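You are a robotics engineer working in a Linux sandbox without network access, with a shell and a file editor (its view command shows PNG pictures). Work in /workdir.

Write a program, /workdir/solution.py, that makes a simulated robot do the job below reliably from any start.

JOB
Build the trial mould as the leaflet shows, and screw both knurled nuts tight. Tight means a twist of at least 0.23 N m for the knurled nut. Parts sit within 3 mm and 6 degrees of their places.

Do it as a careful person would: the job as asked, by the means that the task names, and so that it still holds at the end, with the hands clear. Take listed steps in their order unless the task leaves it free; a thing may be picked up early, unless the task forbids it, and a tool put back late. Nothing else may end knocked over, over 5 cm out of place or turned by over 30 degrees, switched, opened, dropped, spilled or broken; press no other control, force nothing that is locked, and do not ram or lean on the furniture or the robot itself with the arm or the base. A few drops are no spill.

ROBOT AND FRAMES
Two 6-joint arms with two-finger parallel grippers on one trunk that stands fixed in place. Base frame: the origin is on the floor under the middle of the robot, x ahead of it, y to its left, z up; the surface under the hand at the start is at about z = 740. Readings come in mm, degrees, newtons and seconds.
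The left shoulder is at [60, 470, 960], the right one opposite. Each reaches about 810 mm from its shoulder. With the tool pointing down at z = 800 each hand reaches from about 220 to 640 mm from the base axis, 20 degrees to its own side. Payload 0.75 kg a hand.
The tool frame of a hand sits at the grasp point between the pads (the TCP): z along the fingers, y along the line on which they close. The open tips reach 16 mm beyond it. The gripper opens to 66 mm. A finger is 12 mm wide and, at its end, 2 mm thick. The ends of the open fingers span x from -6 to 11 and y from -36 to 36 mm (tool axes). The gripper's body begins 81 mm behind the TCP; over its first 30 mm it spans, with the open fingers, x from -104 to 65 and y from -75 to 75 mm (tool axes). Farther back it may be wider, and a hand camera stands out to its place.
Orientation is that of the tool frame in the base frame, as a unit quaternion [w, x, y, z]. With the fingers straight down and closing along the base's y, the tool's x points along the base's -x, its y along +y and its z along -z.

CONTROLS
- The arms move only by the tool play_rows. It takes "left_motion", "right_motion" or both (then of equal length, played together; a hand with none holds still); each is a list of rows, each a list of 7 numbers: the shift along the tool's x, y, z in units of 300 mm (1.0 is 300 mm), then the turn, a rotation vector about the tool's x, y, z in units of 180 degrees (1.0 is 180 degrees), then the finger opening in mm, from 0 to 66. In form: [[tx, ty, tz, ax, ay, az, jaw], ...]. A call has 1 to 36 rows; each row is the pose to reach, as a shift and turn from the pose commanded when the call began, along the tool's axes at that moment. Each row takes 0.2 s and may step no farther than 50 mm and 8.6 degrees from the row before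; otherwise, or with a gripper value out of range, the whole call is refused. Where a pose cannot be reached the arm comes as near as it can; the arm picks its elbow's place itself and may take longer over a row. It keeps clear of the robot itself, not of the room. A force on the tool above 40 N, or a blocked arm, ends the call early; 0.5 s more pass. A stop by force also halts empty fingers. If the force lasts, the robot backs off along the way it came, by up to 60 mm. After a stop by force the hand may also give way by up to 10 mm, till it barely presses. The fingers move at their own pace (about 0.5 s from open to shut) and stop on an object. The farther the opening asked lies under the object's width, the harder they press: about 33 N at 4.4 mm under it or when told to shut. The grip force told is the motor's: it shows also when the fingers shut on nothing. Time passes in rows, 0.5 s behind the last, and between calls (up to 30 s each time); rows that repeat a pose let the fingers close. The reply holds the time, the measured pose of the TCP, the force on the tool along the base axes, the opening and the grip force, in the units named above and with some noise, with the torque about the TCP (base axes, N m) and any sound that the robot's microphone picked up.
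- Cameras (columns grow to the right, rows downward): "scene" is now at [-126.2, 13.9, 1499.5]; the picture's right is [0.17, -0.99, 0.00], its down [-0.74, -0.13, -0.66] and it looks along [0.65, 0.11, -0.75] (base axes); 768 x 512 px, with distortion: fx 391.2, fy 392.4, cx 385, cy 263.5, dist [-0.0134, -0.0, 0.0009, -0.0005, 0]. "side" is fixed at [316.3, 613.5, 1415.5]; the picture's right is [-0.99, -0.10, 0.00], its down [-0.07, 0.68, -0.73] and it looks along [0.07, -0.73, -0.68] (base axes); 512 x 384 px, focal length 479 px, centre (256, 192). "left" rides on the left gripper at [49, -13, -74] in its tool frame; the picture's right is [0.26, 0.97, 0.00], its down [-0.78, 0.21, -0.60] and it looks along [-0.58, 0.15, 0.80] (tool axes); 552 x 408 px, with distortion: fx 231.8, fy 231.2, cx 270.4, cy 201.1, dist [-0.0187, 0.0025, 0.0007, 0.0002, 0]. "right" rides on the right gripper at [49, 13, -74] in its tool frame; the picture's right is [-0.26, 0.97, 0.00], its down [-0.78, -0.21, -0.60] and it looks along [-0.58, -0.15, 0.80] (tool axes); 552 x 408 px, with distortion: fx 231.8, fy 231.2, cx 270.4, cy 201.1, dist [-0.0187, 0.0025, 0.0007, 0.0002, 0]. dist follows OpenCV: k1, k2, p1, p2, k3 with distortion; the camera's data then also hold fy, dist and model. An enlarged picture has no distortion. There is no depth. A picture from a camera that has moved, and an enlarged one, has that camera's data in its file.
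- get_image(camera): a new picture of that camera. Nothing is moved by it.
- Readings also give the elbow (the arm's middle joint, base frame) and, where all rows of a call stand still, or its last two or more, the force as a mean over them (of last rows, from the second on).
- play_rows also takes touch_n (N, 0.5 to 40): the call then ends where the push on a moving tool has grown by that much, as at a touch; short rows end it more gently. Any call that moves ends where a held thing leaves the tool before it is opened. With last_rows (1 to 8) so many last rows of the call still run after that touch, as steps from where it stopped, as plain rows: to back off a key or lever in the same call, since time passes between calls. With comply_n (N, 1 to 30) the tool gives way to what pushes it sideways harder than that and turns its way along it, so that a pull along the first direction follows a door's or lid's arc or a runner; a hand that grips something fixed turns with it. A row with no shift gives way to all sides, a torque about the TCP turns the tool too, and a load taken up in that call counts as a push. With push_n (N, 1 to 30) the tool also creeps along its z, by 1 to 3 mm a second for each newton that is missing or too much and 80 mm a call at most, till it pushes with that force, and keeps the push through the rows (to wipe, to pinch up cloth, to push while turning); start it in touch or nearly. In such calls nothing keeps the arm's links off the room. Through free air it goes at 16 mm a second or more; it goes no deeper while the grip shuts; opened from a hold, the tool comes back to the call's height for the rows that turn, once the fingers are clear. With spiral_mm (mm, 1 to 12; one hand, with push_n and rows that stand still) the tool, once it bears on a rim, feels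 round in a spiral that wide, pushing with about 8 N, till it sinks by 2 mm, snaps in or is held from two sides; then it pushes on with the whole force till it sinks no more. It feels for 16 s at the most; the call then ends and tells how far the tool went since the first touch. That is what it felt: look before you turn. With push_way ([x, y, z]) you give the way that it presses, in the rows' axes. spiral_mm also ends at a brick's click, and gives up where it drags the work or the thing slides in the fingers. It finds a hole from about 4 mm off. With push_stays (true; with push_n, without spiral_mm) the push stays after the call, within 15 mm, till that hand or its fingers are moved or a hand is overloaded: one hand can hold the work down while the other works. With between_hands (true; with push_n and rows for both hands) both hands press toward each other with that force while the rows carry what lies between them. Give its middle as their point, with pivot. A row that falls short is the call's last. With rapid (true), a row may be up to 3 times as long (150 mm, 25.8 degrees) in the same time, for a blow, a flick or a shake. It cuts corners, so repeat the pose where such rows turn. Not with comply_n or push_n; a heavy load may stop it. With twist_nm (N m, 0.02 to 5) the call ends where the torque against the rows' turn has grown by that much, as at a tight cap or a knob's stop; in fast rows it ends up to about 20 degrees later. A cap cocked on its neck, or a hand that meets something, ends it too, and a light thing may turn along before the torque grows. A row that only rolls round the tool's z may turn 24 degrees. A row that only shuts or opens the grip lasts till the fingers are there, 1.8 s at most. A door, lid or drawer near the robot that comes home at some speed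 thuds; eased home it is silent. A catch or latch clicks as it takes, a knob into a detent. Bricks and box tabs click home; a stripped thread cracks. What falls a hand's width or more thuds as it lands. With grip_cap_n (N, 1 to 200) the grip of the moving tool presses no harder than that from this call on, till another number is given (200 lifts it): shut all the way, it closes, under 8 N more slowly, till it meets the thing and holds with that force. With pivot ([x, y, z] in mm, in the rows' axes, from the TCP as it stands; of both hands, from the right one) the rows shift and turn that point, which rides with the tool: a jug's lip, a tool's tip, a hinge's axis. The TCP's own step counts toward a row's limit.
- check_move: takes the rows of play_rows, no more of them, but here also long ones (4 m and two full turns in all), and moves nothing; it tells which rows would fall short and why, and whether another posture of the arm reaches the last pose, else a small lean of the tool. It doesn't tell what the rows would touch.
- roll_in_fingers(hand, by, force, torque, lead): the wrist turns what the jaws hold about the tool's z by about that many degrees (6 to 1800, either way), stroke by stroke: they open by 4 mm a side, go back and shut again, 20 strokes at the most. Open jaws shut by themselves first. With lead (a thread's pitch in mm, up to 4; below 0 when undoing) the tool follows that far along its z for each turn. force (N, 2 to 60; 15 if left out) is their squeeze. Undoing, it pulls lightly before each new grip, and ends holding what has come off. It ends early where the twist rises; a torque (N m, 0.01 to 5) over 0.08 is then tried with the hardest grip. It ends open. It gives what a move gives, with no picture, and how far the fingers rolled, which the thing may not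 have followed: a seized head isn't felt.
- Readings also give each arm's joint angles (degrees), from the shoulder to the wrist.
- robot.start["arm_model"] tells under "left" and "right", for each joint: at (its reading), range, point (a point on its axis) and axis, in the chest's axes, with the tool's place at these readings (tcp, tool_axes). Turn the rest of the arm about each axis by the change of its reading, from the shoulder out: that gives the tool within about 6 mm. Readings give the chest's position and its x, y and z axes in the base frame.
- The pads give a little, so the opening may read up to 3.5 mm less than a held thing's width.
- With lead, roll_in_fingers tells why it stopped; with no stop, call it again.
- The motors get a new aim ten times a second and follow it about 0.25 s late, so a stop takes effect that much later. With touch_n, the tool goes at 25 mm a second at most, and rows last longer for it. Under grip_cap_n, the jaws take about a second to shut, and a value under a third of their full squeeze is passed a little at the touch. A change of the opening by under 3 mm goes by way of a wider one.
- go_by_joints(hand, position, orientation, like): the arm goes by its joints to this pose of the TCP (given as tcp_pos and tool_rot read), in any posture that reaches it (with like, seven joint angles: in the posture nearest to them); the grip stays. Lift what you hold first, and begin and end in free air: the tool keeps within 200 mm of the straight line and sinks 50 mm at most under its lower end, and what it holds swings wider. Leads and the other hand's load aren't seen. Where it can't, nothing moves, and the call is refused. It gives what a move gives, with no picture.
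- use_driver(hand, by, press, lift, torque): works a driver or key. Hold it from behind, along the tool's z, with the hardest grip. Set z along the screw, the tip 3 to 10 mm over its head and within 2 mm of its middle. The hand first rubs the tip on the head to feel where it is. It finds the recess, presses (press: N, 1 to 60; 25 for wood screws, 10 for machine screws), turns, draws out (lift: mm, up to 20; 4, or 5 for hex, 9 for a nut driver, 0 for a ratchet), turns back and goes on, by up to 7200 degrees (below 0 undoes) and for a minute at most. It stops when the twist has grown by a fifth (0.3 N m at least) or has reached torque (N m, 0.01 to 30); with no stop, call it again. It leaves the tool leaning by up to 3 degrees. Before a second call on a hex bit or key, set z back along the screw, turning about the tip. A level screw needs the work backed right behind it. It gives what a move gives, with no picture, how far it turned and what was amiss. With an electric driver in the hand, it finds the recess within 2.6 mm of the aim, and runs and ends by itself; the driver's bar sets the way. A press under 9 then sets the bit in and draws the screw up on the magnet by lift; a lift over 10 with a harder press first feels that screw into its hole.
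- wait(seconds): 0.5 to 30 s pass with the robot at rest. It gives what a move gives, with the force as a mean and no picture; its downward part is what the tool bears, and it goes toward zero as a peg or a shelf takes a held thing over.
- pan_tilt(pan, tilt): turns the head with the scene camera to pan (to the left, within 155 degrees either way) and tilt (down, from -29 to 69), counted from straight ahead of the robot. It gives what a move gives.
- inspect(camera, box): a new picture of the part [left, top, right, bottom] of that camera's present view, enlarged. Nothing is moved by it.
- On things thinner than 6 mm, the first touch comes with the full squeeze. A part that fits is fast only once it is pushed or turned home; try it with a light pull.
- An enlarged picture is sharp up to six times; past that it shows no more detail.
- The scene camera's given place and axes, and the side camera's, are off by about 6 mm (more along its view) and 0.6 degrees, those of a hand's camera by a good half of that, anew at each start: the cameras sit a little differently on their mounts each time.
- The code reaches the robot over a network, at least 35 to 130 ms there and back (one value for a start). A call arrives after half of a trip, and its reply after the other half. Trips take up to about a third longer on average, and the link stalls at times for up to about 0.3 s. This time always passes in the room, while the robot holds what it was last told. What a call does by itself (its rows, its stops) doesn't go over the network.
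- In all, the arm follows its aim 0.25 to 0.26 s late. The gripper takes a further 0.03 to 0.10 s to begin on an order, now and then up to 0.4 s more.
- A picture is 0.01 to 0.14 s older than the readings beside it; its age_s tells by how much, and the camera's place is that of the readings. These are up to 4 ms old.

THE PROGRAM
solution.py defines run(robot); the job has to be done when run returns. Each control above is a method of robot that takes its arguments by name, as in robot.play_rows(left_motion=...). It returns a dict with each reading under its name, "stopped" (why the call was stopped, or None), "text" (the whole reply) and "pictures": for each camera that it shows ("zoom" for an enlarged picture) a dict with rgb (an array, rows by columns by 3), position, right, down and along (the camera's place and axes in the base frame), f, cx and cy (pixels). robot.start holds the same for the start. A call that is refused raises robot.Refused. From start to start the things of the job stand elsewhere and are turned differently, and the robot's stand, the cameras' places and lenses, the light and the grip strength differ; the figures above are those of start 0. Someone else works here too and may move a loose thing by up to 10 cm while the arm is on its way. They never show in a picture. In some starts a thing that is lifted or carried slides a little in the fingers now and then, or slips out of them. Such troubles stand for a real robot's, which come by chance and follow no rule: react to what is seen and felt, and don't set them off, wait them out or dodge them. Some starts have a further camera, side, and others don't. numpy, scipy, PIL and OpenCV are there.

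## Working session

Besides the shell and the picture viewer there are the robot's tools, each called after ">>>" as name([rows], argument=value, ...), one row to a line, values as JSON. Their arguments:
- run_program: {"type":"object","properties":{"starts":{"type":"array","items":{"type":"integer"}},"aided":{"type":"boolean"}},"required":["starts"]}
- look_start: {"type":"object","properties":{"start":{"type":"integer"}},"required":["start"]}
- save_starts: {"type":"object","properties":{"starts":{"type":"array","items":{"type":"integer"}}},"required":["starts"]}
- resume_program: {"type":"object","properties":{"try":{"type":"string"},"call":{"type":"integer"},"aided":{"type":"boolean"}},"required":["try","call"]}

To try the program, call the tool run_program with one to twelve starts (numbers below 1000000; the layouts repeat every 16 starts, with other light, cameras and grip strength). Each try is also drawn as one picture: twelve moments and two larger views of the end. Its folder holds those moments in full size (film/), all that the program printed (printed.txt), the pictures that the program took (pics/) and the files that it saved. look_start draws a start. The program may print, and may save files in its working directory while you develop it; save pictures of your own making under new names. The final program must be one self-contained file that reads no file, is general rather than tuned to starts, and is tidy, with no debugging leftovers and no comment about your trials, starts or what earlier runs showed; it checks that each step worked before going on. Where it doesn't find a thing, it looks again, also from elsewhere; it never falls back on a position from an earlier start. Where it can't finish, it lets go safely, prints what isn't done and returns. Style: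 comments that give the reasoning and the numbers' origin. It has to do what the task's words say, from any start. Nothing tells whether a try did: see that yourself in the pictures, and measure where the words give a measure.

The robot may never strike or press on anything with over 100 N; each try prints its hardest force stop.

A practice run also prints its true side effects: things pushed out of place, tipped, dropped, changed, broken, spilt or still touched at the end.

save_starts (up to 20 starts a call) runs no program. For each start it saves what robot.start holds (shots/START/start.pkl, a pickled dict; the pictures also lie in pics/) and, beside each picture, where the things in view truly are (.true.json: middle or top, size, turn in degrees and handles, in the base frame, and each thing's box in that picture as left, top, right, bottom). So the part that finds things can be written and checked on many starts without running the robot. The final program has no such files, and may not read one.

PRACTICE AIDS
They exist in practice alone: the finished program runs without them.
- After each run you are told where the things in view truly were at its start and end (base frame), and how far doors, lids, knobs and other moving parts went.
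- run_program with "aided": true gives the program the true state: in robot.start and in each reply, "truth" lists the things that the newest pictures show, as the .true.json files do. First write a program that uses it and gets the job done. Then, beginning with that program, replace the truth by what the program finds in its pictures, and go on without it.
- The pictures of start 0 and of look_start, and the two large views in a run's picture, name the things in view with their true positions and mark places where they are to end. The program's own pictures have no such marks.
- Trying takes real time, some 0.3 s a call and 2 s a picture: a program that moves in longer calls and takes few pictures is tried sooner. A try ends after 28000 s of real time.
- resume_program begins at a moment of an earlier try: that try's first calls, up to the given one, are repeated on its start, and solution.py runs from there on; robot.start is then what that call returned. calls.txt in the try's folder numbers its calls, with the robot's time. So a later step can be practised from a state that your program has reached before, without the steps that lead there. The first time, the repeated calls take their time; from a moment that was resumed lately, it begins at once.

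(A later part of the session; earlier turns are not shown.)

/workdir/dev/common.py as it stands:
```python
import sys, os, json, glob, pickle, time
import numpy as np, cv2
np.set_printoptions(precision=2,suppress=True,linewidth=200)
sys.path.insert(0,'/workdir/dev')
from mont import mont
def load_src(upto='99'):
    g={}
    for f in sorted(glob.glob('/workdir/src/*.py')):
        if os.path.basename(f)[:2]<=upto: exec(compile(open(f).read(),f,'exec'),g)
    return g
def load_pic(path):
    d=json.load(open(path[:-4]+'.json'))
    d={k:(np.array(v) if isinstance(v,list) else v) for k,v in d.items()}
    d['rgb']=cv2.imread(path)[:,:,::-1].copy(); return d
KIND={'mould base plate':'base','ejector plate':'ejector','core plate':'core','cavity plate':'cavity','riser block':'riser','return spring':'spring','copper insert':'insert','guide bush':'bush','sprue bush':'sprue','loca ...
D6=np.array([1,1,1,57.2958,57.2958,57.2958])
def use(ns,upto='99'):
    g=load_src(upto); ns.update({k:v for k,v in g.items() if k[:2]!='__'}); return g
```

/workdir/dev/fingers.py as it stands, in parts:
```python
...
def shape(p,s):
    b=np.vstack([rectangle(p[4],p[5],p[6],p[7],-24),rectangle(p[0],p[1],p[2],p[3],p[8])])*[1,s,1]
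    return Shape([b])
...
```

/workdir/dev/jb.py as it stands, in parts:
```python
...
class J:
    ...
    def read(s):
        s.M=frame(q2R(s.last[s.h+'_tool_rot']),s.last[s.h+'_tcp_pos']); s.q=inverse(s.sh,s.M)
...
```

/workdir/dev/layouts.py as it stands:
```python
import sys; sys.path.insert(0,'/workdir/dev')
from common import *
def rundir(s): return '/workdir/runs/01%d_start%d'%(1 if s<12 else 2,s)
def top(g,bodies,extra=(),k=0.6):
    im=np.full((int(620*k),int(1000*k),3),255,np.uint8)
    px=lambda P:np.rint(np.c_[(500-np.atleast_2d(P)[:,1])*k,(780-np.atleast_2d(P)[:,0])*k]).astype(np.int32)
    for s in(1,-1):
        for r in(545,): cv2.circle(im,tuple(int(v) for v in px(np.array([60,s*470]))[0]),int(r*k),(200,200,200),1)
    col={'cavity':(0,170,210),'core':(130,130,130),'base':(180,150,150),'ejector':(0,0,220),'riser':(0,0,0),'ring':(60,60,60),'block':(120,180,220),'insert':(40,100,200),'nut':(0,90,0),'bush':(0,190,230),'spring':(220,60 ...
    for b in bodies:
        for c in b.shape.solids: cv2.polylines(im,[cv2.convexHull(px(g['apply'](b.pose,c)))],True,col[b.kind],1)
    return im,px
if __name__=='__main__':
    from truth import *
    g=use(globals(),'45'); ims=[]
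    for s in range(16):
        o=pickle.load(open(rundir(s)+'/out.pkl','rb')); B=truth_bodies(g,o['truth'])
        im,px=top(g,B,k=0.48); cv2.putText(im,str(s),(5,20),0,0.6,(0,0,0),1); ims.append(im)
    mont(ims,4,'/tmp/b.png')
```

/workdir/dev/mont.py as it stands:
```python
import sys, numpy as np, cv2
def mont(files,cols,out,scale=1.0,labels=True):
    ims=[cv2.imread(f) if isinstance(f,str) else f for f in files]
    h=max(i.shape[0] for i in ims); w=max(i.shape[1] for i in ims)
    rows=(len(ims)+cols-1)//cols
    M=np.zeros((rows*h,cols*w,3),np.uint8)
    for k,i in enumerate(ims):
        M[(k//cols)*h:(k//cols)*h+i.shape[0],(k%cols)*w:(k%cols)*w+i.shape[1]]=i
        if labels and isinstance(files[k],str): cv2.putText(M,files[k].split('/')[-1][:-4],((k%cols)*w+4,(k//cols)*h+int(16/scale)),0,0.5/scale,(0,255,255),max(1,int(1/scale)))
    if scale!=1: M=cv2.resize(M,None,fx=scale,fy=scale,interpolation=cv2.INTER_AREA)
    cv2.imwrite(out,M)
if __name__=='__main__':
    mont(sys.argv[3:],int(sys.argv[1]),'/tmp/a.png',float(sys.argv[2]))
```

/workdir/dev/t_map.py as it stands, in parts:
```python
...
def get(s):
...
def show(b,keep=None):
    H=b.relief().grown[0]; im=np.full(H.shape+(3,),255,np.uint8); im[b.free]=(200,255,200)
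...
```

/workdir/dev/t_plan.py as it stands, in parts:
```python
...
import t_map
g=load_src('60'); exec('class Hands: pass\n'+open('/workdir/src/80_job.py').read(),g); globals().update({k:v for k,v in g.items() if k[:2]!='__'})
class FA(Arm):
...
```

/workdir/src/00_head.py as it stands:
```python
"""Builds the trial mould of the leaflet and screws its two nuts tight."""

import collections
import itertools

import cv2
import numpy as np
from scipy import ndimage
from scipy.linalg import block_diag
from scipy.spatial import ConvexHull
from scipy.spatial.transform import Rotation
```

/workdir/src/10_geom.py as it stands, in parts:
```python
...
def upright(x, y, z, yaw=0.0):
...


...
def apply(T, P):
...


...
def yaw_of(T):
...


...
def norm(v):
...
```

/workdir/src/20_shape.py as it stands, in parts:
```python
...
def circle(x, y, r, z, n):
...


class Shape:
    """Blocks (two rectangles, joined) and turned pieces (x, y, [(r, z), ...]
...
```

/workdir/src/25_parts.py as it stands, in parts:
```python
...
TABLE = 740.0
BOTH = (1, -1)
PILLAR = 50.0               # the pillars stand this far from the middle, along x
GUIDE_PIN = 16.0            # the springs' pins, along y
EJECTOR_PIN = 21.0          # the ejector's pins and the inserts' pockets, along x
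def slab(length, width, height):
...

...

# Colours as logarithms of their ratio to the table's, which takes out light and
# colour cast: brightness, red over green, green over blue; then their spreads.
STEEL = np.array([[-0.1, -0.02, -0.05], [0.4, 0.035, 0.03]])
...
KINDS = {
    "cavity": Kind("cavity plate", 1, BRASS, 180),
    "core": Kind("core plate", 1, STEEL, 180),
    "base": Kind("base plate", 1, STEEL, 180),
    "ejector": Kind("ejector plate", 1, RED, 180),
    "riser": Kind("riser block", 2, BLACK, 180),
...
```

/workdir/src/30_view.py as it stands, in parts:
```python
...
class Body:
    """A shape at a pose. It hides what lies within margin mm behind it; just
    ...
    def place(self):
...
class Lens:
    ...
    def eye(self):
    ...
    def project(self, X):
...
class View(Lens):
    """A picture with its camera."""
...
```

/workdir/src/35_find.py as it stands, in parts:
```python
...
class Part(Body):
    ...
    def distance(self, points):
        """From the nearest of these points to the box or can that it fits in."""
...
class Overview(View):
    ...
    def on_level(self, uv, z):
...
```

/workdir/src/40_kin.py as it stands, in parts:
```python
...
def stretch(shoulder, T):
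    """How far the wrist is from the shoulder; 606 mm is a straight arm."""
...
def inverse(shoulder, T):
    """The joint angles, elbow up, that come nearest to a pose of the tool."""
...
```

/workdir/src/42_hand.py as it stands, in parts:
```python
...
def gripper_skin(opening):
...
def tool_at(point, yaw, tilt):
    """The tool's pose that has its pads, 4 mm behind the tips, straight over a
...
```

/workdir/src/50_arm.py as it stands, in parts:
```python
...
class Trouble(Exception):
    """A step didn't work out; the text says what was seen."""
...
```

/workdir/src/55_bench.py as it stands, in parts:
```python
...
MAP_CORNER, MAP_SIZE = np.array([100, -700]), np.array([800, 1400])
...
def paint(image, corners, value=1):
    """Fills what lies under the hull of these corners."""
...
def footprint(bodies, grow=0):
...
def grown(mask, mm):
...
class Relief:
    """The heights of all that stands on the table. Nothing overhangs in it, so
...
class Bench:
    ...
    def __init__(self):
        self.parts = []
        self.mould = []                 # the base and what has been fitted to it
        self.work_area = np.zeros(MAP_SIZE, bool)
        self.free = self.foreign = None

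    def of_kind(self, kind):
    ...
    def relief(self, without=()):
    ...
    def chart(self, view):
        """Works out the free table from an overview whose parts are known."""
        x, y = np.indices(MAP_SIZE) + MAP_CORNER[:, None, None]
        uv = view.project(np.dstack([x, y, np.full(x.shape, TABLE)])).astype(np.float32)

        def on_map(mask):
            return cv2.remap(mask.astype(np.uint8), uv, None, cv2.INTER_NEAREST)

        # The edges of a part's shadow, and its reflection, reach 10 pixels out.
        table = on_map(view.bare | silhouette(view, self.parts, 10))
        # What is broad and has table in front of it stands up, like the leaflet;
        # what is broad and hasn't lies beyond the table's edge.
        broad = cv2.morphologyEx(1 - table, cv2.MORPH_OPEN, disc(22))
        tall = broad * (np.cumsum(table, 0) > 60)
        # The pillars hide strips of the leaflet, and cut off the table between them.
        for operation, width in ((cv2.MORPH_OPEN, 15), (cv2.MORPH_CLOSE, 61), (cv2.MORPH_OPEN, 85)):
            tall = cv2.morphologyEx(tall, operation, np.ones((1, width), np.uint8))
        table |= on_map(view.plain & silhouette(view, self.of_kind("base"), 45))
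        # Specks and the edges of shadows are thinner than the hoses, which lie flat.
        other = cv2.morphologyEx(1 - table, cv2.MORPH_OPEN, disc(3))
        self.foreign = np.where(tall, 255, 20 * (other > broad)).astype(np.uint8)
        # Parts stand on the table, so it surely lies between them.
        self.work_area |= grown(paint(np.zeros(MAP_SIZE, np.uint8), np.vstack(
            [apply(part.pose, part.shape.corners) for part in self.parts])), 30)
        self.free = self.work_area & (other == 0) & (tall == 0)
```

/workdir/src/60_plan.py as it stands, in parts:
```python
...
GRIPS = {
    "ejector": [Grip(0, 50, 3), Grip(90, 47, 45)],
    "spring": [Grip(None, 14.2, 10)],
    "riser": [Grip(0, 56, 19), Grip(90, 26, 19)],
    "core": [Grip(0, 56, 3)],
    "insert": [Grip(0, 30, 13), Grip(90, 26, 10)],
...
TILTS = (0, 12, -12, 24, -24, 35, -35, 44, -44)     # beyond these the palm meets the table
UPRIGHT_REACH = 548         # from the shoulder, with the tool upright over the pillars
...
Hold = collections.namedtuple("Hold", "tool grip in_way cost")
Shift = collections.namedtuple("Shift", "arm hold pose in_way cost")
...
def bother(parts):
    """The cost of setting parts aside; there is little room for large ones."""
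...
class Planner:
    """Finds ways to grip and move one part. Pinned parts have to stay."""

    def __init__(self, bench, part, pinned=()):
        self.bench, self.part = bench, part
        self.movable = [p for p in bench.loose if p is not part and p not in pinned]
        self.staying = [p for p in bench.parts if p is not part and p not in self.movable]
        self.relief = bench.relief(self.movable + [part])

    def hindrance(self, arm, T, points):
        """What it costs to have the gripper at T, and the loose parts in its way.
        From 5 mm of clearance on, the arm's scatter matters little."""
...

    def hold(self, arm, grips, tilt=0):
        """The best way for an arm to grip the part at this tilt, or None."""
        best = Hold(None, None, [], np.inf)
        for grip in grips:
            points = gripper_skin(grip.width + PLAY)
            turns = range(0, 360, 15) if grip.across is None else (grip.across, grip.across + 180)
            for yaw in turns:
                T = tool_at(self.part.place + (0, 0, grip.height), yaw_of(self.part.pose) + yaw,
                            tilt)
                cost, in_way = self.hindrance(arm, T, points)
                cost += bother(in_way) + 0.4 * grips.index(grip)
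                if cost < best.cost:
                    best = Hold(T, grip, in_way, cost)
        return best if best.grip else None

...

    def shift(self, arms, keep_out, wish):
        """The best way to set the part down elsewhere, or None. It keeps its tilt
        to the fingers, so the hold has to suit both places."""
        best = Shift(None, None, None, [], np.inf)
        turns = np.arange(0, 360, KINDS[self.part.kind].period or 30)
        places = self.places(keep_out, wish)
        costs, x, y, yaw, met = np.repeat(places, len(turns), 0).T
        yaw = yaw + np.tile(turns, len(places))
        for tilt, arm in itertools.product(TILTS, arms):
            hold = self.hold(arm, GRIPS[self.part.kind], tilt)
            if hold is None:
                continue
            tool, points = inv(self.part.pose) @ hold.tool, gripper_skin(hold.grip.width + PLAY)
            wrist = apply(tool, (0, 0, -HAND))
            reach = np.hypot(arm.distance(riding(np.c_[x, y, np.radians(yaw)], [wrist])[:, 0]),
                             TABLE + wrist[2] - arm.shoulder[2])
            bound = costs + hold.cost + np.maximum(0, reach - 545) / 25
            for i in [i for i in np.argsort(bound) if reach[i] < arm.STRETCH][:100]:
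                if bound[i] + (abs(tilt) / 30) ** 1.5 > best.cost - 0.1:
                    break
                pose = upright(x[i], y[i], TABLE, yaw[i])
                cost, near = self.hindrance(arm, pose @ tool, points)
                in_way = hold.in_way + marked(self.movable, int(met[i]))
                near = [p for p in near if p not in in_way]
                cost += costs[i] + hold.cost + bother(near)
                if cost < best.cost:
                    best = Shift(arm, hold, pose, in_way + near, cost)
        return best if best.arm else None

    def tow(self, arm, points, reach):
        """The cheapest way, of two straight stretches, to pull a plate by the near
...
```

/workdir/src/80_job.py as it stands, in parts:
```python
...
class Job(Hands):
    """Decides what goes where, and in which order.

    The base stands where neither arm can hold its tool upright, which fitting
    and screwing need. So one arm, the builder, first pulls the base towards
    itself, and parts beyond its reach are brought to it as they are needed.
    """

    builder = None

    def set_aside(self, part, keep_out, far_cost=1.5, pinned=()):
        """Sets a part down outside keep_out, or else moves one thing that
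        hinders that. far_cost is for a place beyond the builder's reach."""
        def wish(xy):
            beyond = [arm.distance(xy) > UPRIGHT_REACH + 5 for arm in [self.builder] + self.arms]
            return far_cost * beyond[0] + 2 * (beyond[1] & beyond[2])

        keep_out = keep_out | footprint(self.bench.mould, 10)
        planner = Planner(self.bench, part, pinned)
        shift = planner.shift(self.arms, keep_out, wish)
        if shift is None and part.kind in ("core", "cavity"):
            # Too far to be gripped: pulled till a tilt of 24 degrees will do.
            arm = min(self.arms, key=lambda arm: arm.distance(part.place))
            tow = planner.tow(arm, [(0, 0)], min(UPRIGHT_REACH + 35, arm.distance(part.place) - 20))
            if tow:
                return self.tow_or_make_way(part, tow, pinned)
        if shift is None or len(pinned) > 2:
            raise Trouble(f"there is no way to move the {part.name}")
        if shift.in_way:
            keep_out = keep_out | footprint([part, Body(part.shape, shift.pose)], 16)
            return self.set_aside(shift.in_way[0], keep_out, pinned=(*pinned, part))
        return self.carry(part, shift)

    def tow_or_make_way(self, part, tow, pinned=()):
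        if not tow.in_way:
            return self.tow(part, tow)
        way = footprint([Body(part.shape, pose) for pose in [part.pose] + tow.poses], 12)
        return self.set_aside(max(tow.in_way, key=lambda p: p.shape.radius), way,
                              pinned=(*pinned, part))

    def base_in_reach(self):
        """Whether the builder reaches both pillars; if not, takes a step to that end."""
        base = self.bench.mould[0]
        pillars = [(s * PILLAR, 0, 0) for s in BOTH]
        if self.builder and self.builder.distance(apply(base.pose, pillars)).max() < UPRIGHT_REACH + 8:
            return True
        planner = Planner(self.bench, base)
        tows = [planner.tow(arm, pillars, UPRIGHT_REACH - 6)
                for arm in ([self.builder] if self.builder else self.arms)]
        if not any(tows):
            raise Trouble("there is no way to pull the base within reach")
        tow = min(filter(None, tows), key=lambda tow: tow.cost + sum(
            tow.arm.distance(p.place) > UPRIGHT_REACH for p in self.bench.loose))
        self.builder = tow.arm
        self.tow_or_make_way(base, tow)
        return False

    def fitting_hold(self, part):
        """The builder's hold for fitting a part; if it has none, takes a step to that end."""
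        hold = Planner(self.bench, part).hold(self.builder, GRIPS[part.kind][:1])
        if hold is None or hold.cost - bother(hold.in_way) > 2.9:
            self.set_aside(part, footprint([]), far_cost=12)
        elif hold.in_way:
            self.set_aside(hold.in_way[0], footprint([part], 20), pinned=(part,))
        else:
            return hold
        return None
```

View /tmp/a.png

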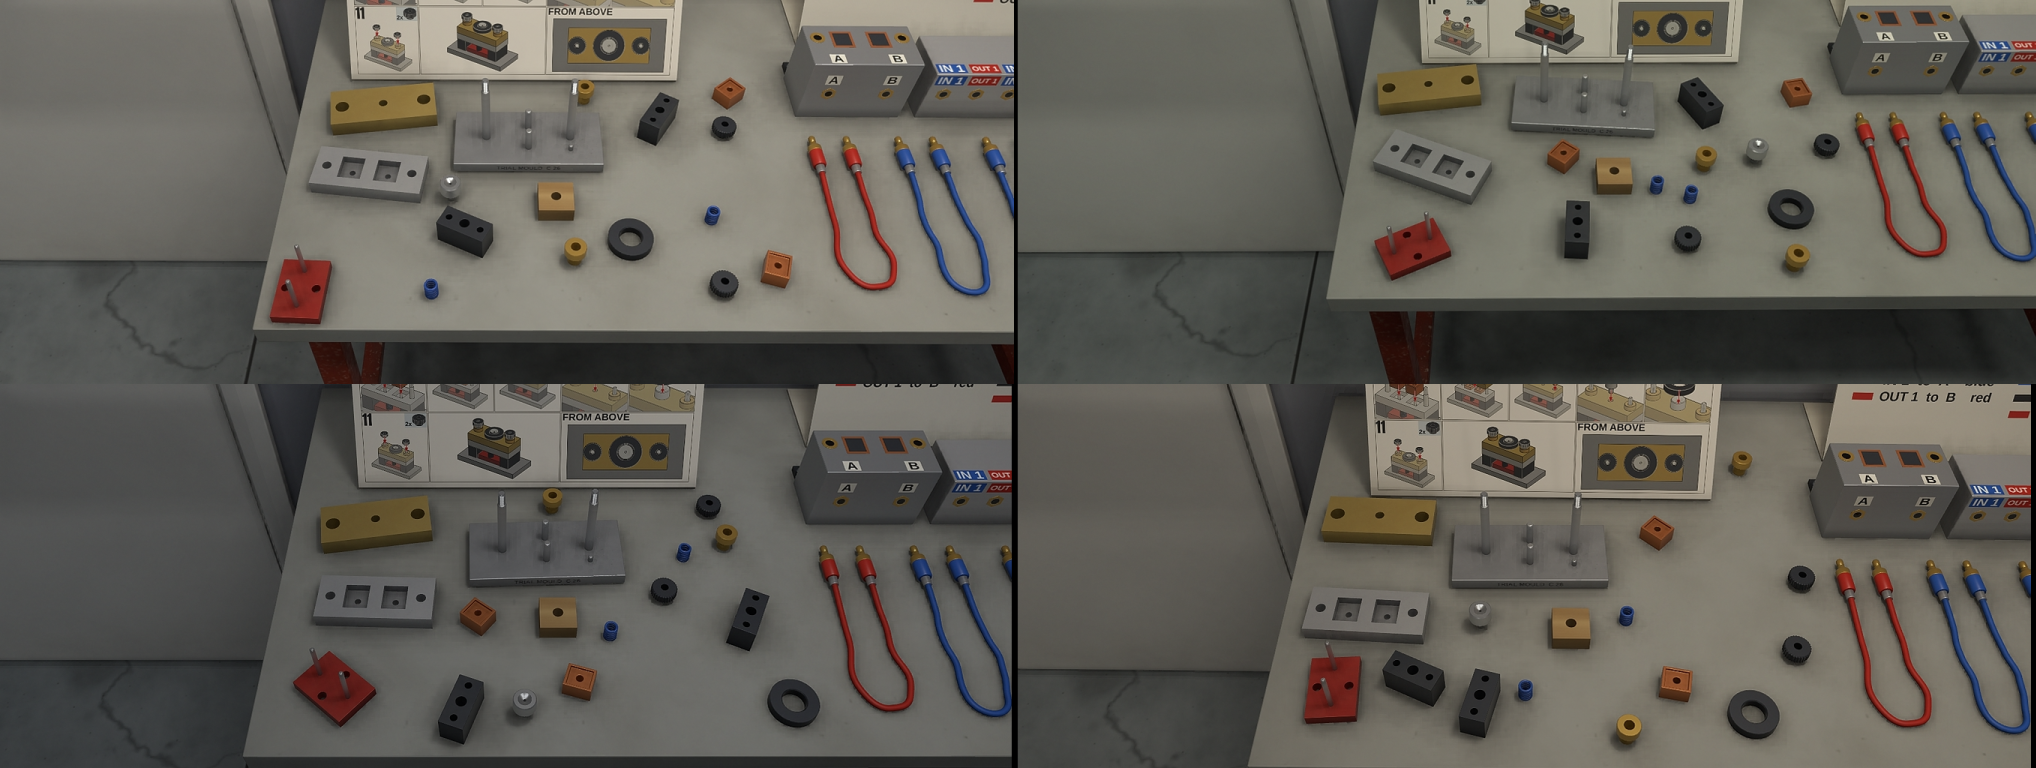

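```bash
cd /workdir; cat > /tmp/d.py <<'E'
import sys; sys.path.insert(0,'/workdir/dev')
from common import *
import t_map
from layouts import rundir
g=use(globals(),'60')
b,v=t_map.get(2)
def ray(v,uv): return v.pose[:3,:3]@np.r_[(np.array(uv)-v.centre)/v.f,1]
P=lambda u,w:np.array([u,w])/0.75
F=v.on_level(P(908,116),740); print('base',b.mould[0].place,'box foot',v.on_level(P(797,114),740),F)
r=ray(v,P(921,63)); T=v.eye+r*(F[0]-v.eye[0])/r[0]; print('top',T,'back',v.on_level(P(910,28),T[2]),v.on_level(P(796,26),T[2]))
A,B=v.on_level(P(352,78),740),v.on_level(P(677,79),740); print('leaf',A,B)
# lean from side edges
for lean in (0,10,20,30):
    d=np.array([np.sin(np.radians(lean)),0,np.cos(np.radians(lean))])*90
    print(lean,v.project(A+d)*0.75,v.project(B+d)*0.75)
o=pickle.load(open(rundir(2)+'/out.pkl','rb')); f=View(o['full'],v.pose); im=f.rgb[:,:,::-1].copy(); im=cv2.resize(im,None,fx=3,fy=3,interpolation=cv2.INTER_CUBIC)
for lean in (0,10,20,30):
    d=np.array([np.sin(np.radians(lean)),0,np.cos(np.radians(lean))])
    for Q in (A,B):
        for L in (100,200,250): cv2.circle(im,tuple(int(x) for x in (f.project(Q+d*L)+.5)*3),3,(0,lean*8,255),-1)
cv2.imwrite('/tmp/a.png',im[200:1000,700:2100])
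E
python /tmp/d.py
```

```text
base [539.2  -23.68 740.  ] box foot [ 592.31 -363.26  740.  ] [ 590.01 -502.49  740.  ]
top [ 590.01 -483.64  830.77] back [ 651.82 -489.63  830.77] [ 654.13 -350.81  830.77]
leaf [651.68 203.21 740.  ] [ 653.58 -219.96  740.  ]
0 [341.73  24.85] [688.91  26.09]
10 [343.55  17.29] [687.    18.54]
20 [345.6   11.83] [684.82  13.08]
30 [347.8    8.58] [682.44   9.82]
```

View /tmp/a.png

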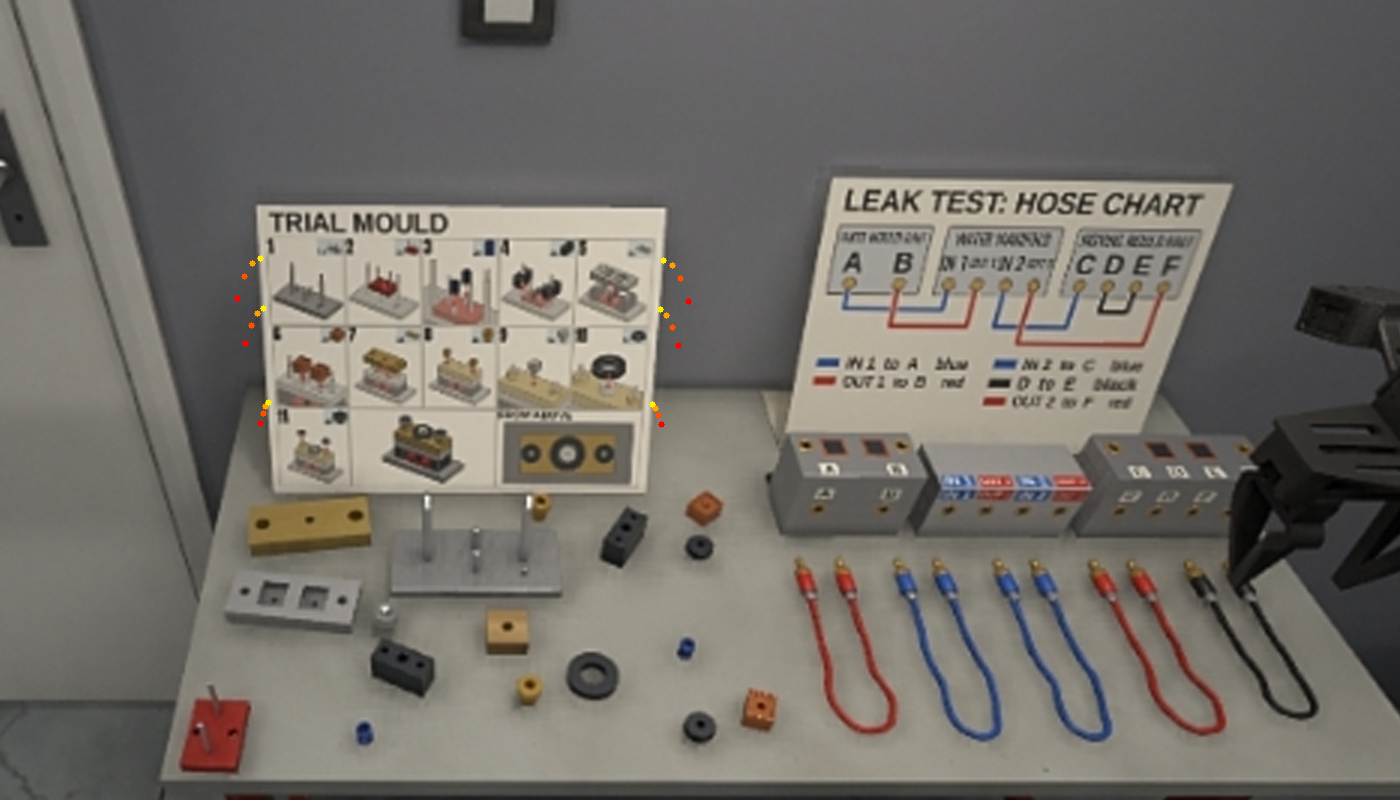

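```bash
cd /workdir; python - <<'E'
s=open('src/55_bench.py').read()
s=s[:s.index("        self.foreign = np.where(")]+'''        # Parts stand on the table, so it surely lies between them.
        self.work_area |= grown(paint(np.zeros(MAP_SIZE, np.uint8), np.vstack(
            [apply(part.pose, part.shape.corners) for part in self.parts])), 30)
        self.free = self.work_area & (other == 0) & (tall == 0)
        # The leaflet, behind the middle of the parts, leans back by 30 degrees;
        # the boxes beside it are 90 mm high and have another leaflet behind them.
        depth = np.cumsum(tall, 0)
        _, labels = cv2.connectedComponents((tall * (depth < 60)).astype(np.uint8))
        behind = labels[:, int(np.nonzero(self.work_area)[1].mean())].max()
        leaflet = (labels == behind).any(0) & (behind > 0)
        height = np.where(leaflet, 25 + 1.75 * depth, np.maximum(94, 1.75 * (depth - 60)))
        self.foreign = np.where(tall, np.minimum(height, 255), 20 * (other > broad)).astype(np.uint8)
'''
s=s.replace('''        self.work_area = np.zeros''','''        self.finished = None            # the room that the mould will take in the end
        self.work_area = np.zeros''')
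open('src/55_bench.py','w').write(s)
s=open('src/25_parts.py').read()
s=s.replace('''
# Colours as''','''FINISHED = Shape([slab(176, 84, 13), slab(128, 56, 94), slab(128, 28, 110)])

# Colours as''')
open('src/25_parts.py','w').write(s)

s=open('src/60_plan.py').read()
s=s.replace('''    """Finds ways to grip and move one part. Pinned parts have to stay."""

    def __init__(self, bench, part, pinned=()):''','''    """Finds ways to grip and move one part. Pinned parts have to stay. For
    later, the mould counts as finished and at its final place."""

    def __init__(self, bench, part, pinned=(), later=False):''')
s=s.replace('''        self.relief = bench.relief(self.movable + [part])
''','''        if later and bench.finished:
            self.staying = [p for p in self.staying if p not in bench.mould] + [bench.finished]
        self.relief = Relief(bench.foreign, self.staying)
''')
s=s.replace('''    def hold(self, arm, grips, tilt=0):
        """The best way for an arm to grip the part at this tilt, or None."""
        best = Hold(None, None, [], np.inf)
''','''    def hold(self, arm, grips, tilt=0, pose=None):
        """The best way for an arm to grip the part at this tilt, or None."""
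        best, pose = Hold(None, None, [], np.inf), self.part.pose if pose is None else pose
''')
s=s.replace('''                T = tool_at(self.part.place + (0, 0, grip.height), yaw_of(self.part.pose) + yaw,
                            tilt)
''','''                T = tool_at(pose[:3, 3] + (0, 0, grip.height), yaw_of(pose) + yaw, tilt)
''')
s=s.replace('''    def shift(self, arms, keep_out, wish):
        """The best way to set the part down elsewhere, or None. It keeps its tilt
        to the fingers, so the hold has to suit both places."""
        best = Shift(None, None, None, [], np.inf)
        turns = np.arange(0, 360, KINDS[self.part.kind].period or 30)
        places = self.places(keep_out, wish)
''','''    def shift(self, arms, keep_out, far_cost):
        """The best way to set the part down elsewhere, or None. It keeps its tilt
        to the fingers, so the hold has to suit both places. The first arm is to
        take it up later; a place beyond that one's reach costs far_cost."""
        def beyond(xy):
            first, second = (arm.distance(xy) > UPRIGHT_REACH + 10 for arm in arms)
            return first * (far_cost + 2 * second)

        @functools.lru_cache(None)
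        def next_grip(x, y, yaw):
            near = [arm for arm in arms if arm.distance((x, y)) <= UPRIGHT_REACH + 10]
            if not near:
                return 0
            hold = later.hold(near[0], GRIPS[self.part.kind][:1], 0, upright(x, y, TABLE, yaw))
            return min(hold.cost, 20) / 2 if hold and hold.cost < 2.5 + bother(hold.in_way) else 15

        best, later = Shift(None, None, None, [], np.inf), Planner(self.bench, self.part, later=True)
        period = KINDS[self.part.kind].period
        turns = np.arange(0, 360, period or 30)
        places = self.places(keep_out, beyond)
''')
s=s.replace('''                cost += costs[i] + hold.cost + bother(near)
                if cost < best.cost:
''','''                cost += costs[i] + hold.cost + bother(near)
                if cost < best.cost:
                    cost += next_grip(x[i], y[i], yaw[i] % period if period else 0)
                if cost < best.cost:
''')
s=s.replace("if reach[i] < arm.STRETCH][:100]:","if reach[i] < arm.STRETCH][:200]:")
open('src/60_plan.py','w').write(s)
s=open('src/00_head.py').read().replace("import itertools","import functools\nimport itertools"); open('src/00_head.py','w').write(s)

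s=open('src/80_job.py').read()
a=s.index("        def wish(xy):"); b=s.index("        keep_out = keep_out | footprint(self.bench.mould")
s=s[:a]+s[b:]
s=s.replace("planner.shift(self.arms, keep_out, wish)","planner.shift(sorted(self.arms, key=lambda arm: arm is not self.builder),\n                              keep_out, far_cost)")
s=s.replace('''        if not tow.in_way:
            return self.tow(part, tow)
        way = footprint([Body(part.shape, pose) for pose in [part.pose] + tow.poses], 12)
        return self.set_aside(max(tow.in_way, key=lambda p: p.shape.radius), way,
                              pinned=(*pinned, part))
''','''        if not tow.in_way:
            return self.tow(part, tow)
        way = footprint([Body(part.shape, pose) for pose in [part.pose] + tow.poses], 12)
        return self.set_aside(max(tow.in_way, key=lambda p: p.shape.radius), way,
                              pinned=(*pinned, part))

    def can_grip(self, part, later):
        planner = Planner(self.bench, part, later=later)
        holds = (planner.hold(arm, GRIPS[part.kind], tilt) for tilt in TILTS for arm in self.arms)
        return any(hold and hold.cost < 4 + bother(hold.in_way) for hold in holds)
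''')
s=s.replace('''        self.builder = tow.arm
        self.tow_or_make_way(base, tow)
''','''        self.builder, self.bench.finished = tow.arm, Body(FINISHED, tow.poses[-1])
        # What the mould would shut in has to go first too; the palm is 150 mm wide.
        shut_in = [p for p in self.bench.loose if not tow.in_way
                   and norm(p.place - self.bench.finished.place) < 200
                   and not self.can_grip(p, later=True) and self.can_grip(p, later=False)]
        self.tow_or_make_way(base, tow._replace(in_way=tow.in_way + shut_in))
''')
open('src/80_job.py','w').write(s)
E
(python dev/t_plan.py 0 1 2 3 4 5 6 7 >/tmp/o1 2>&1 & python dev/t_plan.py 8 9 10 11 12 13 14 15 >/tmp/o2 2>&1; wait); cat /tmp/o1 /tmp/o2; python dev/mont.py 1 1 /tmp/a0.png /tmp/a8.png
```

```text
0 8s 8 Rspru(0,1) Rbush(0,1) Rspri(0,0) TOWRbas160 Rspri(12,1) Lrise(0,0) Lcore(0,1) Lcavi(0,2) Rbush(12,1)
1 8s 9 Lbush(0,0) Lcore(0,3) TOWLbas152 Rspri(0,3) Rrise(35,4) Rinse(0,1) Rinse(0,1) Rbush(35,4) Lring(12,1) Rnut(0,1)
2 9s 11 Rrise(12,1) Rspri(0,0) Rbush(35,4) TOWRbas192 Rbush(0,1) Lejec(0,2) Lspri(0,0) Lrise(0,0) Lcore(0,4) Rinse(24,4) Lcavi(24,6) Lspru(12,1)
3 12s 14 Rinse(0,0) Rbush(0,1) Rnut(0,1) Rnut(12,3) Rspri(12,2) Rspri(0,1) TOWRbas208 Rnut(0,2) Rbush(0,2) Lejec(12,3) Lrise(12,1) Lcore(35,6) Lcavi(44,7) Lbush(0,1) Rspru(35,4)
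4 9s 11 Rring(0,1) Rnut(12,1) Rnut(12,2) TOWRbas200 Rnut(0,2) Lejec(12,3) Lrise(0,1) Rinse(0,0) Lcore(0,3) Lcavi(0,1) Lbush(0,0) Lspru(35,3)
5 6s 7 Rrise(12,2) Rring(0,1) Rspru(0,1) Rbush(0,1) TOWRbas216 Rrise(0,2) Lejec(12,2) Lcore(12,4) !! there is no way to move the copper insert
6 5s 9 Lcore(12,5) Lspri(0,0) TOWLbas128 Rspri(12,2) Lcore(12,2) Linse(0,1) Lbush(44,5) Rspru(12,2) Lnut(24,3) Rnut(35,4)
7 5s 11 Lcore(24,4) TOWLbas176 Rspri(44,6) Rrise(24,3) Lcore(24,3) Rinse(0,1) Lcavi(12,2) Rbush(0,1) Rspru(0,1) Rring(0,1) Rnut(12,2) Rnut(0,1)
8 9s 8 Rbush(0,0) Rnut(0,0) Rspri(0,0) TOWRbas144 Lejec(24,5) Rspru(0,0) Lcore(0,3) Linse(0,1) Lcavi(12,2) !! there is no way to move the guide bush
9 9s 11 Rring(12,1) Rbush(12,1) Rspri(0,0) TOWRbas224 Rrise(12,3) Lejec(0,2) Lrise(0,1) Lcore(0,4) Linse(0,1) Lcavi(12,5) Lspru(0,0) Lnut(0,0)
10 5s 5 Rinse(0,1) TOWRbas176 Lejec(0,3) Lrise(0,0) Lcore(0,1) Lcavi(12,1) !! there is no way to move the guide bush
11 8s 13 Rring(0,0) Rbush(12,1) Rspri(0,0) TOWRbas200 Lejec(12,4) Rrise(12,1) Rrise(24,2) Rring(0,0) Lcore(24,2) TOWLcav152 Lcavi(24,2) Rbush(24,2) Rspru(12,1) Rnut(24,2) Rnut(44,5)
12 7s 9 Rinse(0,0) Rinse(0,0) Rnut(0,1) TOWRbas168 Rspru(0,1) Lejec(0,2) Lrise(0,1) Lrise(0,1) Lcore(0,3) Lcavi(12,3)
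13 10s 11 Rring(0,0) Rinse(0,0) Rnut(0,1) Rnut(0,1) Rspri(0,1) Rbush(12,2) TOWRbas176 Rrise(0,1) Rejec(24,2) Lrise(0,1) Lcore(12,1) Lcavi(24,4)
14 4s 6 TOWRbas136 Rinse(0,1) Lejec(0,1) Lrise(0,0) Lcore(12,1) Lcavi(35,4) Rnut(24,4)
15 7s 11 Lcavi(0,3) Lcore(0,2) TOWLbas160 Lrise(0,1) Rspri(24,3) Rspri(0,1) Rinse(35,5) Rbush(12,1) Rbush(44,5) Rring(12,1) Rnut(24,3) Rnut(12,2)
```

```bash
cd /workdir; cat > /tmp/d.py <<'E'
import sys; sys.path.insert(0,'/workdir/dev')
from common import *
import t_map
g=use(globals(),'60')
class FA(Arm):
    def __init__(s,side): s.shoulder=np.array([60,470.*side,960]); s.hand='LR'[side<0]; s.side=side
ims=[]
for s,k in ((5,'insert'),(10,'bush')):
    b,v=t_map.get(s); p=max(b.of_kind(k),key=lambda p:p.place[0]); a=FA(-1)
    R=Relief(b.foreign,[]); im=t_map.show(b)
    print(s,k,p.place,a.distance(p.place))
    for tilt in (12,-12,24,-24,35,-35):
        o=[]
        for gr in GRIPS[k]:
          for yaw in (range(0,360,15) if gr.across is None else (gr.across,gr.across+180)):
            T=tool_at(p.place+(0,0,gr.height),yaw_of(p.pose)+yaw,tilt)
            if stretch(a.shoulder,T)<585: o.append('%d:%d/%d/%.0f'%(yaw,stretch(a.shoulder,T),inverse(a.shoulder,T)[5],R.depth(apply(T,gripper_skin(gr.width+10)),3)))
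        print('  ',tilt,' '.join(o))
    ims.append(im)
mont(ims[:4],2,'/tmp/a.png',0.75)
E
python /tmp/d.py
```

```text
5 insert [ 626.34 -340.96  740.  ] 580.8519808084693
   12 0:583/-81/-13 180:581/83/160 90:534/-178/153
   -12 0:581/-96/177 180:583/98/118 270:539/1/154
   24 90:492/-177/-10
   -24 270:496/2/148
   35 90:458/-173/-10
   -35 270:462/6/-10
10 bush [ 640.13 -273.9   740.  ] 612.3799984232977
   12 150:582/-124/91 165:574/-140/61 180:568/-157/154 195:565/-175/132 210:566/166/155 225:571/148/155 240:578/132/155
   -12 0:573/21/151 15:570/4/109 30:571/-13/99 45:575/-30/173 60:581/-47/158 345:578/38/66
   24 135:578/-99/95 150:557/-112/65 165:540/-128/51 180:529/-148/165 195:523/-173/165 210:525/160/183 225:534/137/183 240:548/119/183 255:568/105/183
   -24 0:533/30/163 15:528/6/163 30:530/-18/169 45:538/-41/190 60:552/-59/190 75:570/-73/190 315:580/79/98 330:560/66/66 345:544/50/54
   35 135:568/-88/86 150:539/-96/64 165:514/-108/46 180:497/-127/177 195:489/-166/177 210:492/143/206 225:504/116/211 240:526/101/211 255:553/92/211
   -35 0:500/50/175 15:493/12/175 30:495/-34/202 45:508/-62/208 60:528/-77/208 75:555/-87/208 315:569/90/85 330:541/82/65 345:517/70/48
```

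View /tmp/a.png

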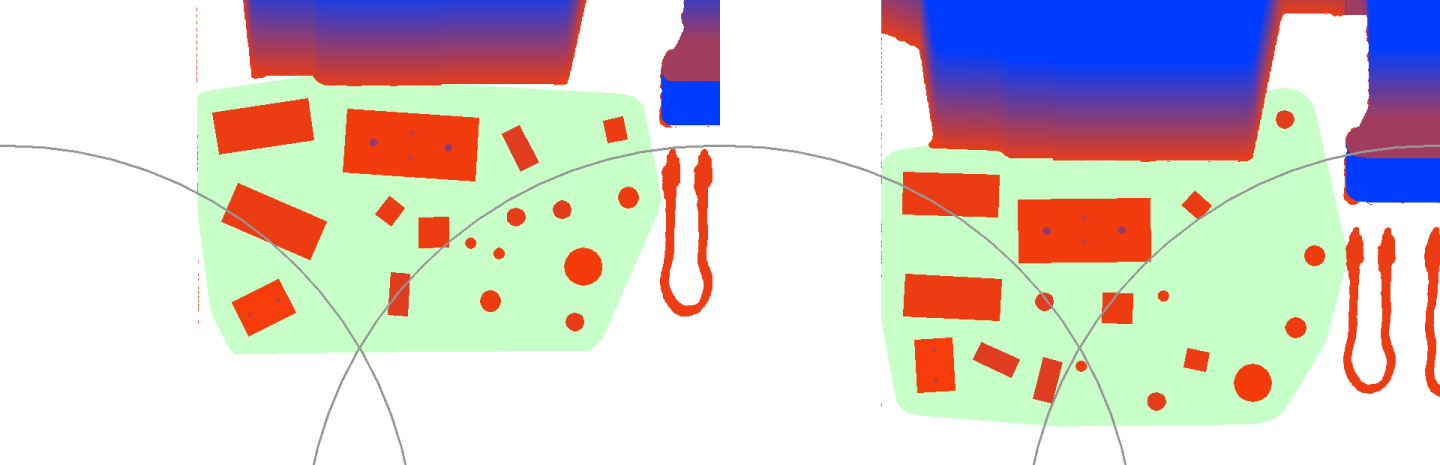

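```bash
cd /workdir; python - <<'E'
s=open('src/55_bench.py').read()
s=s.replace("depth = np.cumsum(tall, 0)","depth = np.cumsum(tall, 0, int)")
open('src/55_bench.py','w').write(s)
s=open('src/80_job.py').read()
a=s.index("    def base_in_reach"); b=s.index("    def fitting_hold")
s=s[:a]+'''    def base_tow(self, arm, reach):
        """A way to pull the base, with the parts that the mould would then shut
        in counted as in the way. Those that can't be had at all cost much."""
        tow = Planner(self.bench, self.bench.mould[0]).tow(arm, PILLARS, reach)
        if tow is None:
            return None
        self.bench.finished = Body(FINISHED, tow.poses[-1])
        shut_in = [p for p in self.bench.loose if norm(p.place - self.bench.finished.place) < 220
                   and p not in tow.in_way and not self.can_grip(p, later=True)]
        early = [p for p in shut_in if self.can_grip(p, later=False)]
        beyond = sum(arm.distance(p.place) > UPRIGHT_REACH for p in self.bench.loose)
        return tow._replace(in_way=tow.in_way + early, cost=tow.cost + beyond + bother(early)
                            + 30 * (len(shut_in) - len(early)))

    def base_in_reach(self):
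        """Whether the builder reaches both pillars; if not, takes a step to that end."""
        base = self.bench.mould[0]
        if self.builder and self.builder.distance(apply(base.pose, PILLARS)).max() < self.reach + 14:
            self.bench.finished = Body(FINISHED, base.pose)
            return True
        ways = [(self.builder, self.reach)] if self.builder else itertools.product(
            self.arms, UPRIGHT_REACH - np.array([6, 30, 55]))
        tows = [(tow, reach) for arm, reach in ways for tow in [self.base_tow(arm, reach)] if tow]
        if not tows:
            raise Trouble("there is no way to pull the base within reach")
        tow, self.reach = min(tows, key=lambda pair: pair[0].cost)
        self.builder, self.bench.finished = tow.arm, Body(FINISHED, tow.poses[-1])
        self.tow_or_make_way(base, tow)
        return False

'''+s[b:]
s=s.replace("    builder = None\n","    builder = reach = None      # the arm, and how near to it the far pillar is to come\n")
open('src/80_job.py','w').write(s)
s=open('src/25_parts.py').read()
s=s.replace("GUIDE_PIN = ","PILLARS = [(s * PILLAR, 0, 0) for s in BOTH]\nGUIDE_PIN = ")
open('src/25_parts.py','w').write(s)
E
(python dev/t_plan.py 0 1 2 3 4 5 6 7 >/tmp/o1 2>&1 & python dev/t_plan.py 8 9 10 11 12 13 14 15 >/tmp/o2 2>&1; wait); cat /tmp/o1 /tmp/o2
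```

```text
0 10s 7 Rspru(0,1) Rbush(0,1) Rspri(0,0) TOWRbas160 Rspri(12,1) Lrise(0,0) Lcore(0,1) Lcavi(0,2)
1 9s 9 Lbush(0,0) Lcore(0,3) TOWLbas152 Rspri(0,3) Rrise(35,4) Rinse(0,1) Rinse(0,1) Rbush(24,3) Lring(12,1) Rnut(0,1)
2 9s 10 Rrise(12,1) Rspri(0,1) TOWRbas216 Lejec(0,2) Lspri(0,0) Lrise(0,0) Lcore(0,2) Rinse(12,2) Lcavi(24,5) Rbush(35,4) Lspru(12,1)
3 13s 14 Rinse(0,0) Rbush(0,1) Rnut(0,1) Rnut(12,3) Rspri(12,2) Rspri(0,1) TOWRbas208 Rnut(0,2) Rbush(0,2) Lejec(12,3) Lrise(12,1) Lcore(35,6) Lcavi(44,7) Lbush(0,1) Rspru(35,4)
4 12s 10 Rring(0,1) Rnut(12,1) TOWRbas192 Lejec(12,3) Lrise(0,1) Rinse(0,0) Lcore(0,3) Lcavi(0,1) Lbush(0,0) Lspru(35,3) Rnut(12,1)
5 12s 10 Rrise(12,2) Rring(0,1) Rspru(0,1) Rbush(0,1) TOWRbas216 Rrise(0,2) Lejec(12,2) Lcore(12,4) Rinse(12,2) Rinse(24,2) TOWLcav128 Lcavi(12,3)
6 7s 9 Lcore(12,5) Lspri(0,0) TOWLbas128 Rspri(12,2) Lcore(12,2) Linse(0,1) Lbush(44,5) Rspru(12,2) Lnut(24,3) Rnut(35,4)
7 9s 11 Lcore(24,4) TOWLbas176 Rspri(44,6) Rrise(24,3) Lcore(24,3) Rinse(0,1) Lcavi(12,2) Rbush(0,1) Rspru(0,1) Rring(0,1) Rnut(12,2) Rnut(0,1)
8 11s 9 Rrise(0,0) Rnut(0,0) Rspri(0,1) TOWRbas160 Rspru(0,1) Lejec(0,3) Lcore(0,3) Linse(0,1) Lcavi(12,2) Rbush(24,3)
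9 10s 11 Rring(12,1) Rbush(12,1) Rspri(0,0) TOWRbas224 Rrise(12,3) Lejec(0,2) Lrise(0,1) Lcore(0,4) Linse(0,1) Lcavi(12,5) Lspru(0,0) Lnut(0,0)
10 8s 5 Rspri(0,0) TOWRbas192 Lejec(0,3) Lrise(0,0) Lcore(0,1) Lcavi(12,1) !! there is no way to move the guide bush
11 15s 15 Rring(0,0) Rinse(0,1) Rspru(12,1) Rbush(12,2) Rspri(0,1) TOWRbas264 Rinse(0,1) Lejec(12,4) Rrise(12,1) Rrise(24,2) Rring(0,2) Lcore(12,3) TOWLcav152 Lcavi(12,3) Rbush(12,1) Rnut(24,2) Rnut(44,5)
12 12s 9 Rinse(0,0) Rinse(0,0) Rnut(0,1) TOWRbas168 Rspru(0,1) Lejec(0,2) Lrise(0,1) Lrise(0,1) Lcore(0,3) Lcavi(12,3)
13 12s 10 Rring(0,0) Rbush(12,2) Rnut(0,1) Rnut(0,1) Rspri(0,1) TOWRbas200 Rrise(0,2) Rejec(24,2) Lrise(0,1) Lcore(12,1) Lcavi(24,4)
14 10s 8 Rspru(0,1) Rspri(0,1) TOWRbas168 Rinse(0,2) Lejec(0,1) Lrise(0,0) Lcore(12,2) Lcavi(35,4) Rnut(24,3)
15 10s 11 Lcavi(0,3) Lcore(0,2) TOWLbas160 Lrise(0,1) Rspri(24,3) Rspri(0,1) Rinse(35,5) Rbush(12,1) Rbush(35,4) Rring(12,1) Rnut(24,3) Rnut(12,2)
```

```bash
cd /workdir; python /tmp/d.py | tail -7
```

```text
10 bush [ 640.13 -273.9   740.  ] 612.3799984232977
   12 150:582/-124/91 165:574/-140/61 180:568/-157/55 195:565/-175/72 210:566/166/62 225:571/148/49 240:578/132/46
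   -12 0:573/21/83 15:570/4/109 30:571/-13/99 45:575/-30/103 60:581/-47/109 345:578/38/66
   24 135:578/-99/95 150:557/-112/65 165:540/-128/51 180:529/-148/37 195:523/-173/26 210:525/160/33 225:534/137/22 240:548/119/24 255:568/105/24
   -24 0:533/30/44 15:528/6/41 30:530/-18/27 45:538/-41/43 60:552/-59/55 75:570/-73/55 315:580/79/98 330:560/66/66 345:544/50/54
   35 135:568/-88/86 150:539/-96/64 165:514/-108/46 180:497/-127/26 195:489/-166/26 210:492/143/45 225:504/116/50 240:526/101/57 255:553/92/79
   -35 0:500/50/30 15:493/12/25 30:495/-34/41 45:508/-62/56 60:528/-77/64 75:555/-87/70 315:569/90/85 330:541/82/65 345:517/70/48
```

```bash
cd /workdir; python - <<'E'
s=open('src/55_bench.py').read()
s=s.replace('''        height = np.where(leaflet, 25 + 1.75 * depth, np.maximum(94, 1.75 * (depth - 60)))
''','''        height = np.where(leaflet, 15 + 1.75 * depth, np.maximum(94, 1.75 * (depth - 60)))
        if leaflet.any():
            # Its top is nearer to the camera, but it is no wider than its foot.
            foot = tall.argmax(0)
            height[:, leaflet & (foot > np.median(foot[leaflet]) + 25)] = 0
''')
open('src/55_bench.py','w').write(s)
E
python /tmp/d.py | tail -7; python dev/t_plan.py 10
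```

```text
10 bush [ 640.13 -273.9   740.  ] 612.3799984232977
   12 150:582/-124/81 165:574/-140/51 180:568/-157/45 195:565/-175/62 210:566/166/52 225:571/148/39 240:578/132/36
   -12 0:573/21/73 15:570/4/100 30:571/-13/89 45:575/-30/93 60:581/-47/100 345:578/38/56
   24 135:578/-99/85 150:557/-112/55 165:540/-128/41 180:529/-148/27 195:523/-173/16 210:525/160/23 225:534/137/22 240:548/119/22 255:568/105/22
   -24 0:533/30/34 15:528/6/31 30:530/-18/17 45:538/-41/33 60:552/-59/45 75:570/-73/45 315:580/79/88 330:560/66/56 345:544/50/44
   35 135:568/-88/76 150:539/-96/54 165:514/-108/36 180:497/-127/16 195:489/-166/16 210:492/143/45 225:504/116/50 240:526/101/57 255:553/92/79
   -35 0:500/50/20 15:493/12/15 30:495/-34/41 45:508/-62/47 60:528/-77/54 75:555/-87/70 315:569/90/75 330:541/82/55 345:517/70/38
10 6s 5 Rspri(0,0) TOWRbas192 Lejec(0,3) Lrise(0,0) Lcore(0,1) Lcavi(12,1) !! there is no way to move the guide bush
```

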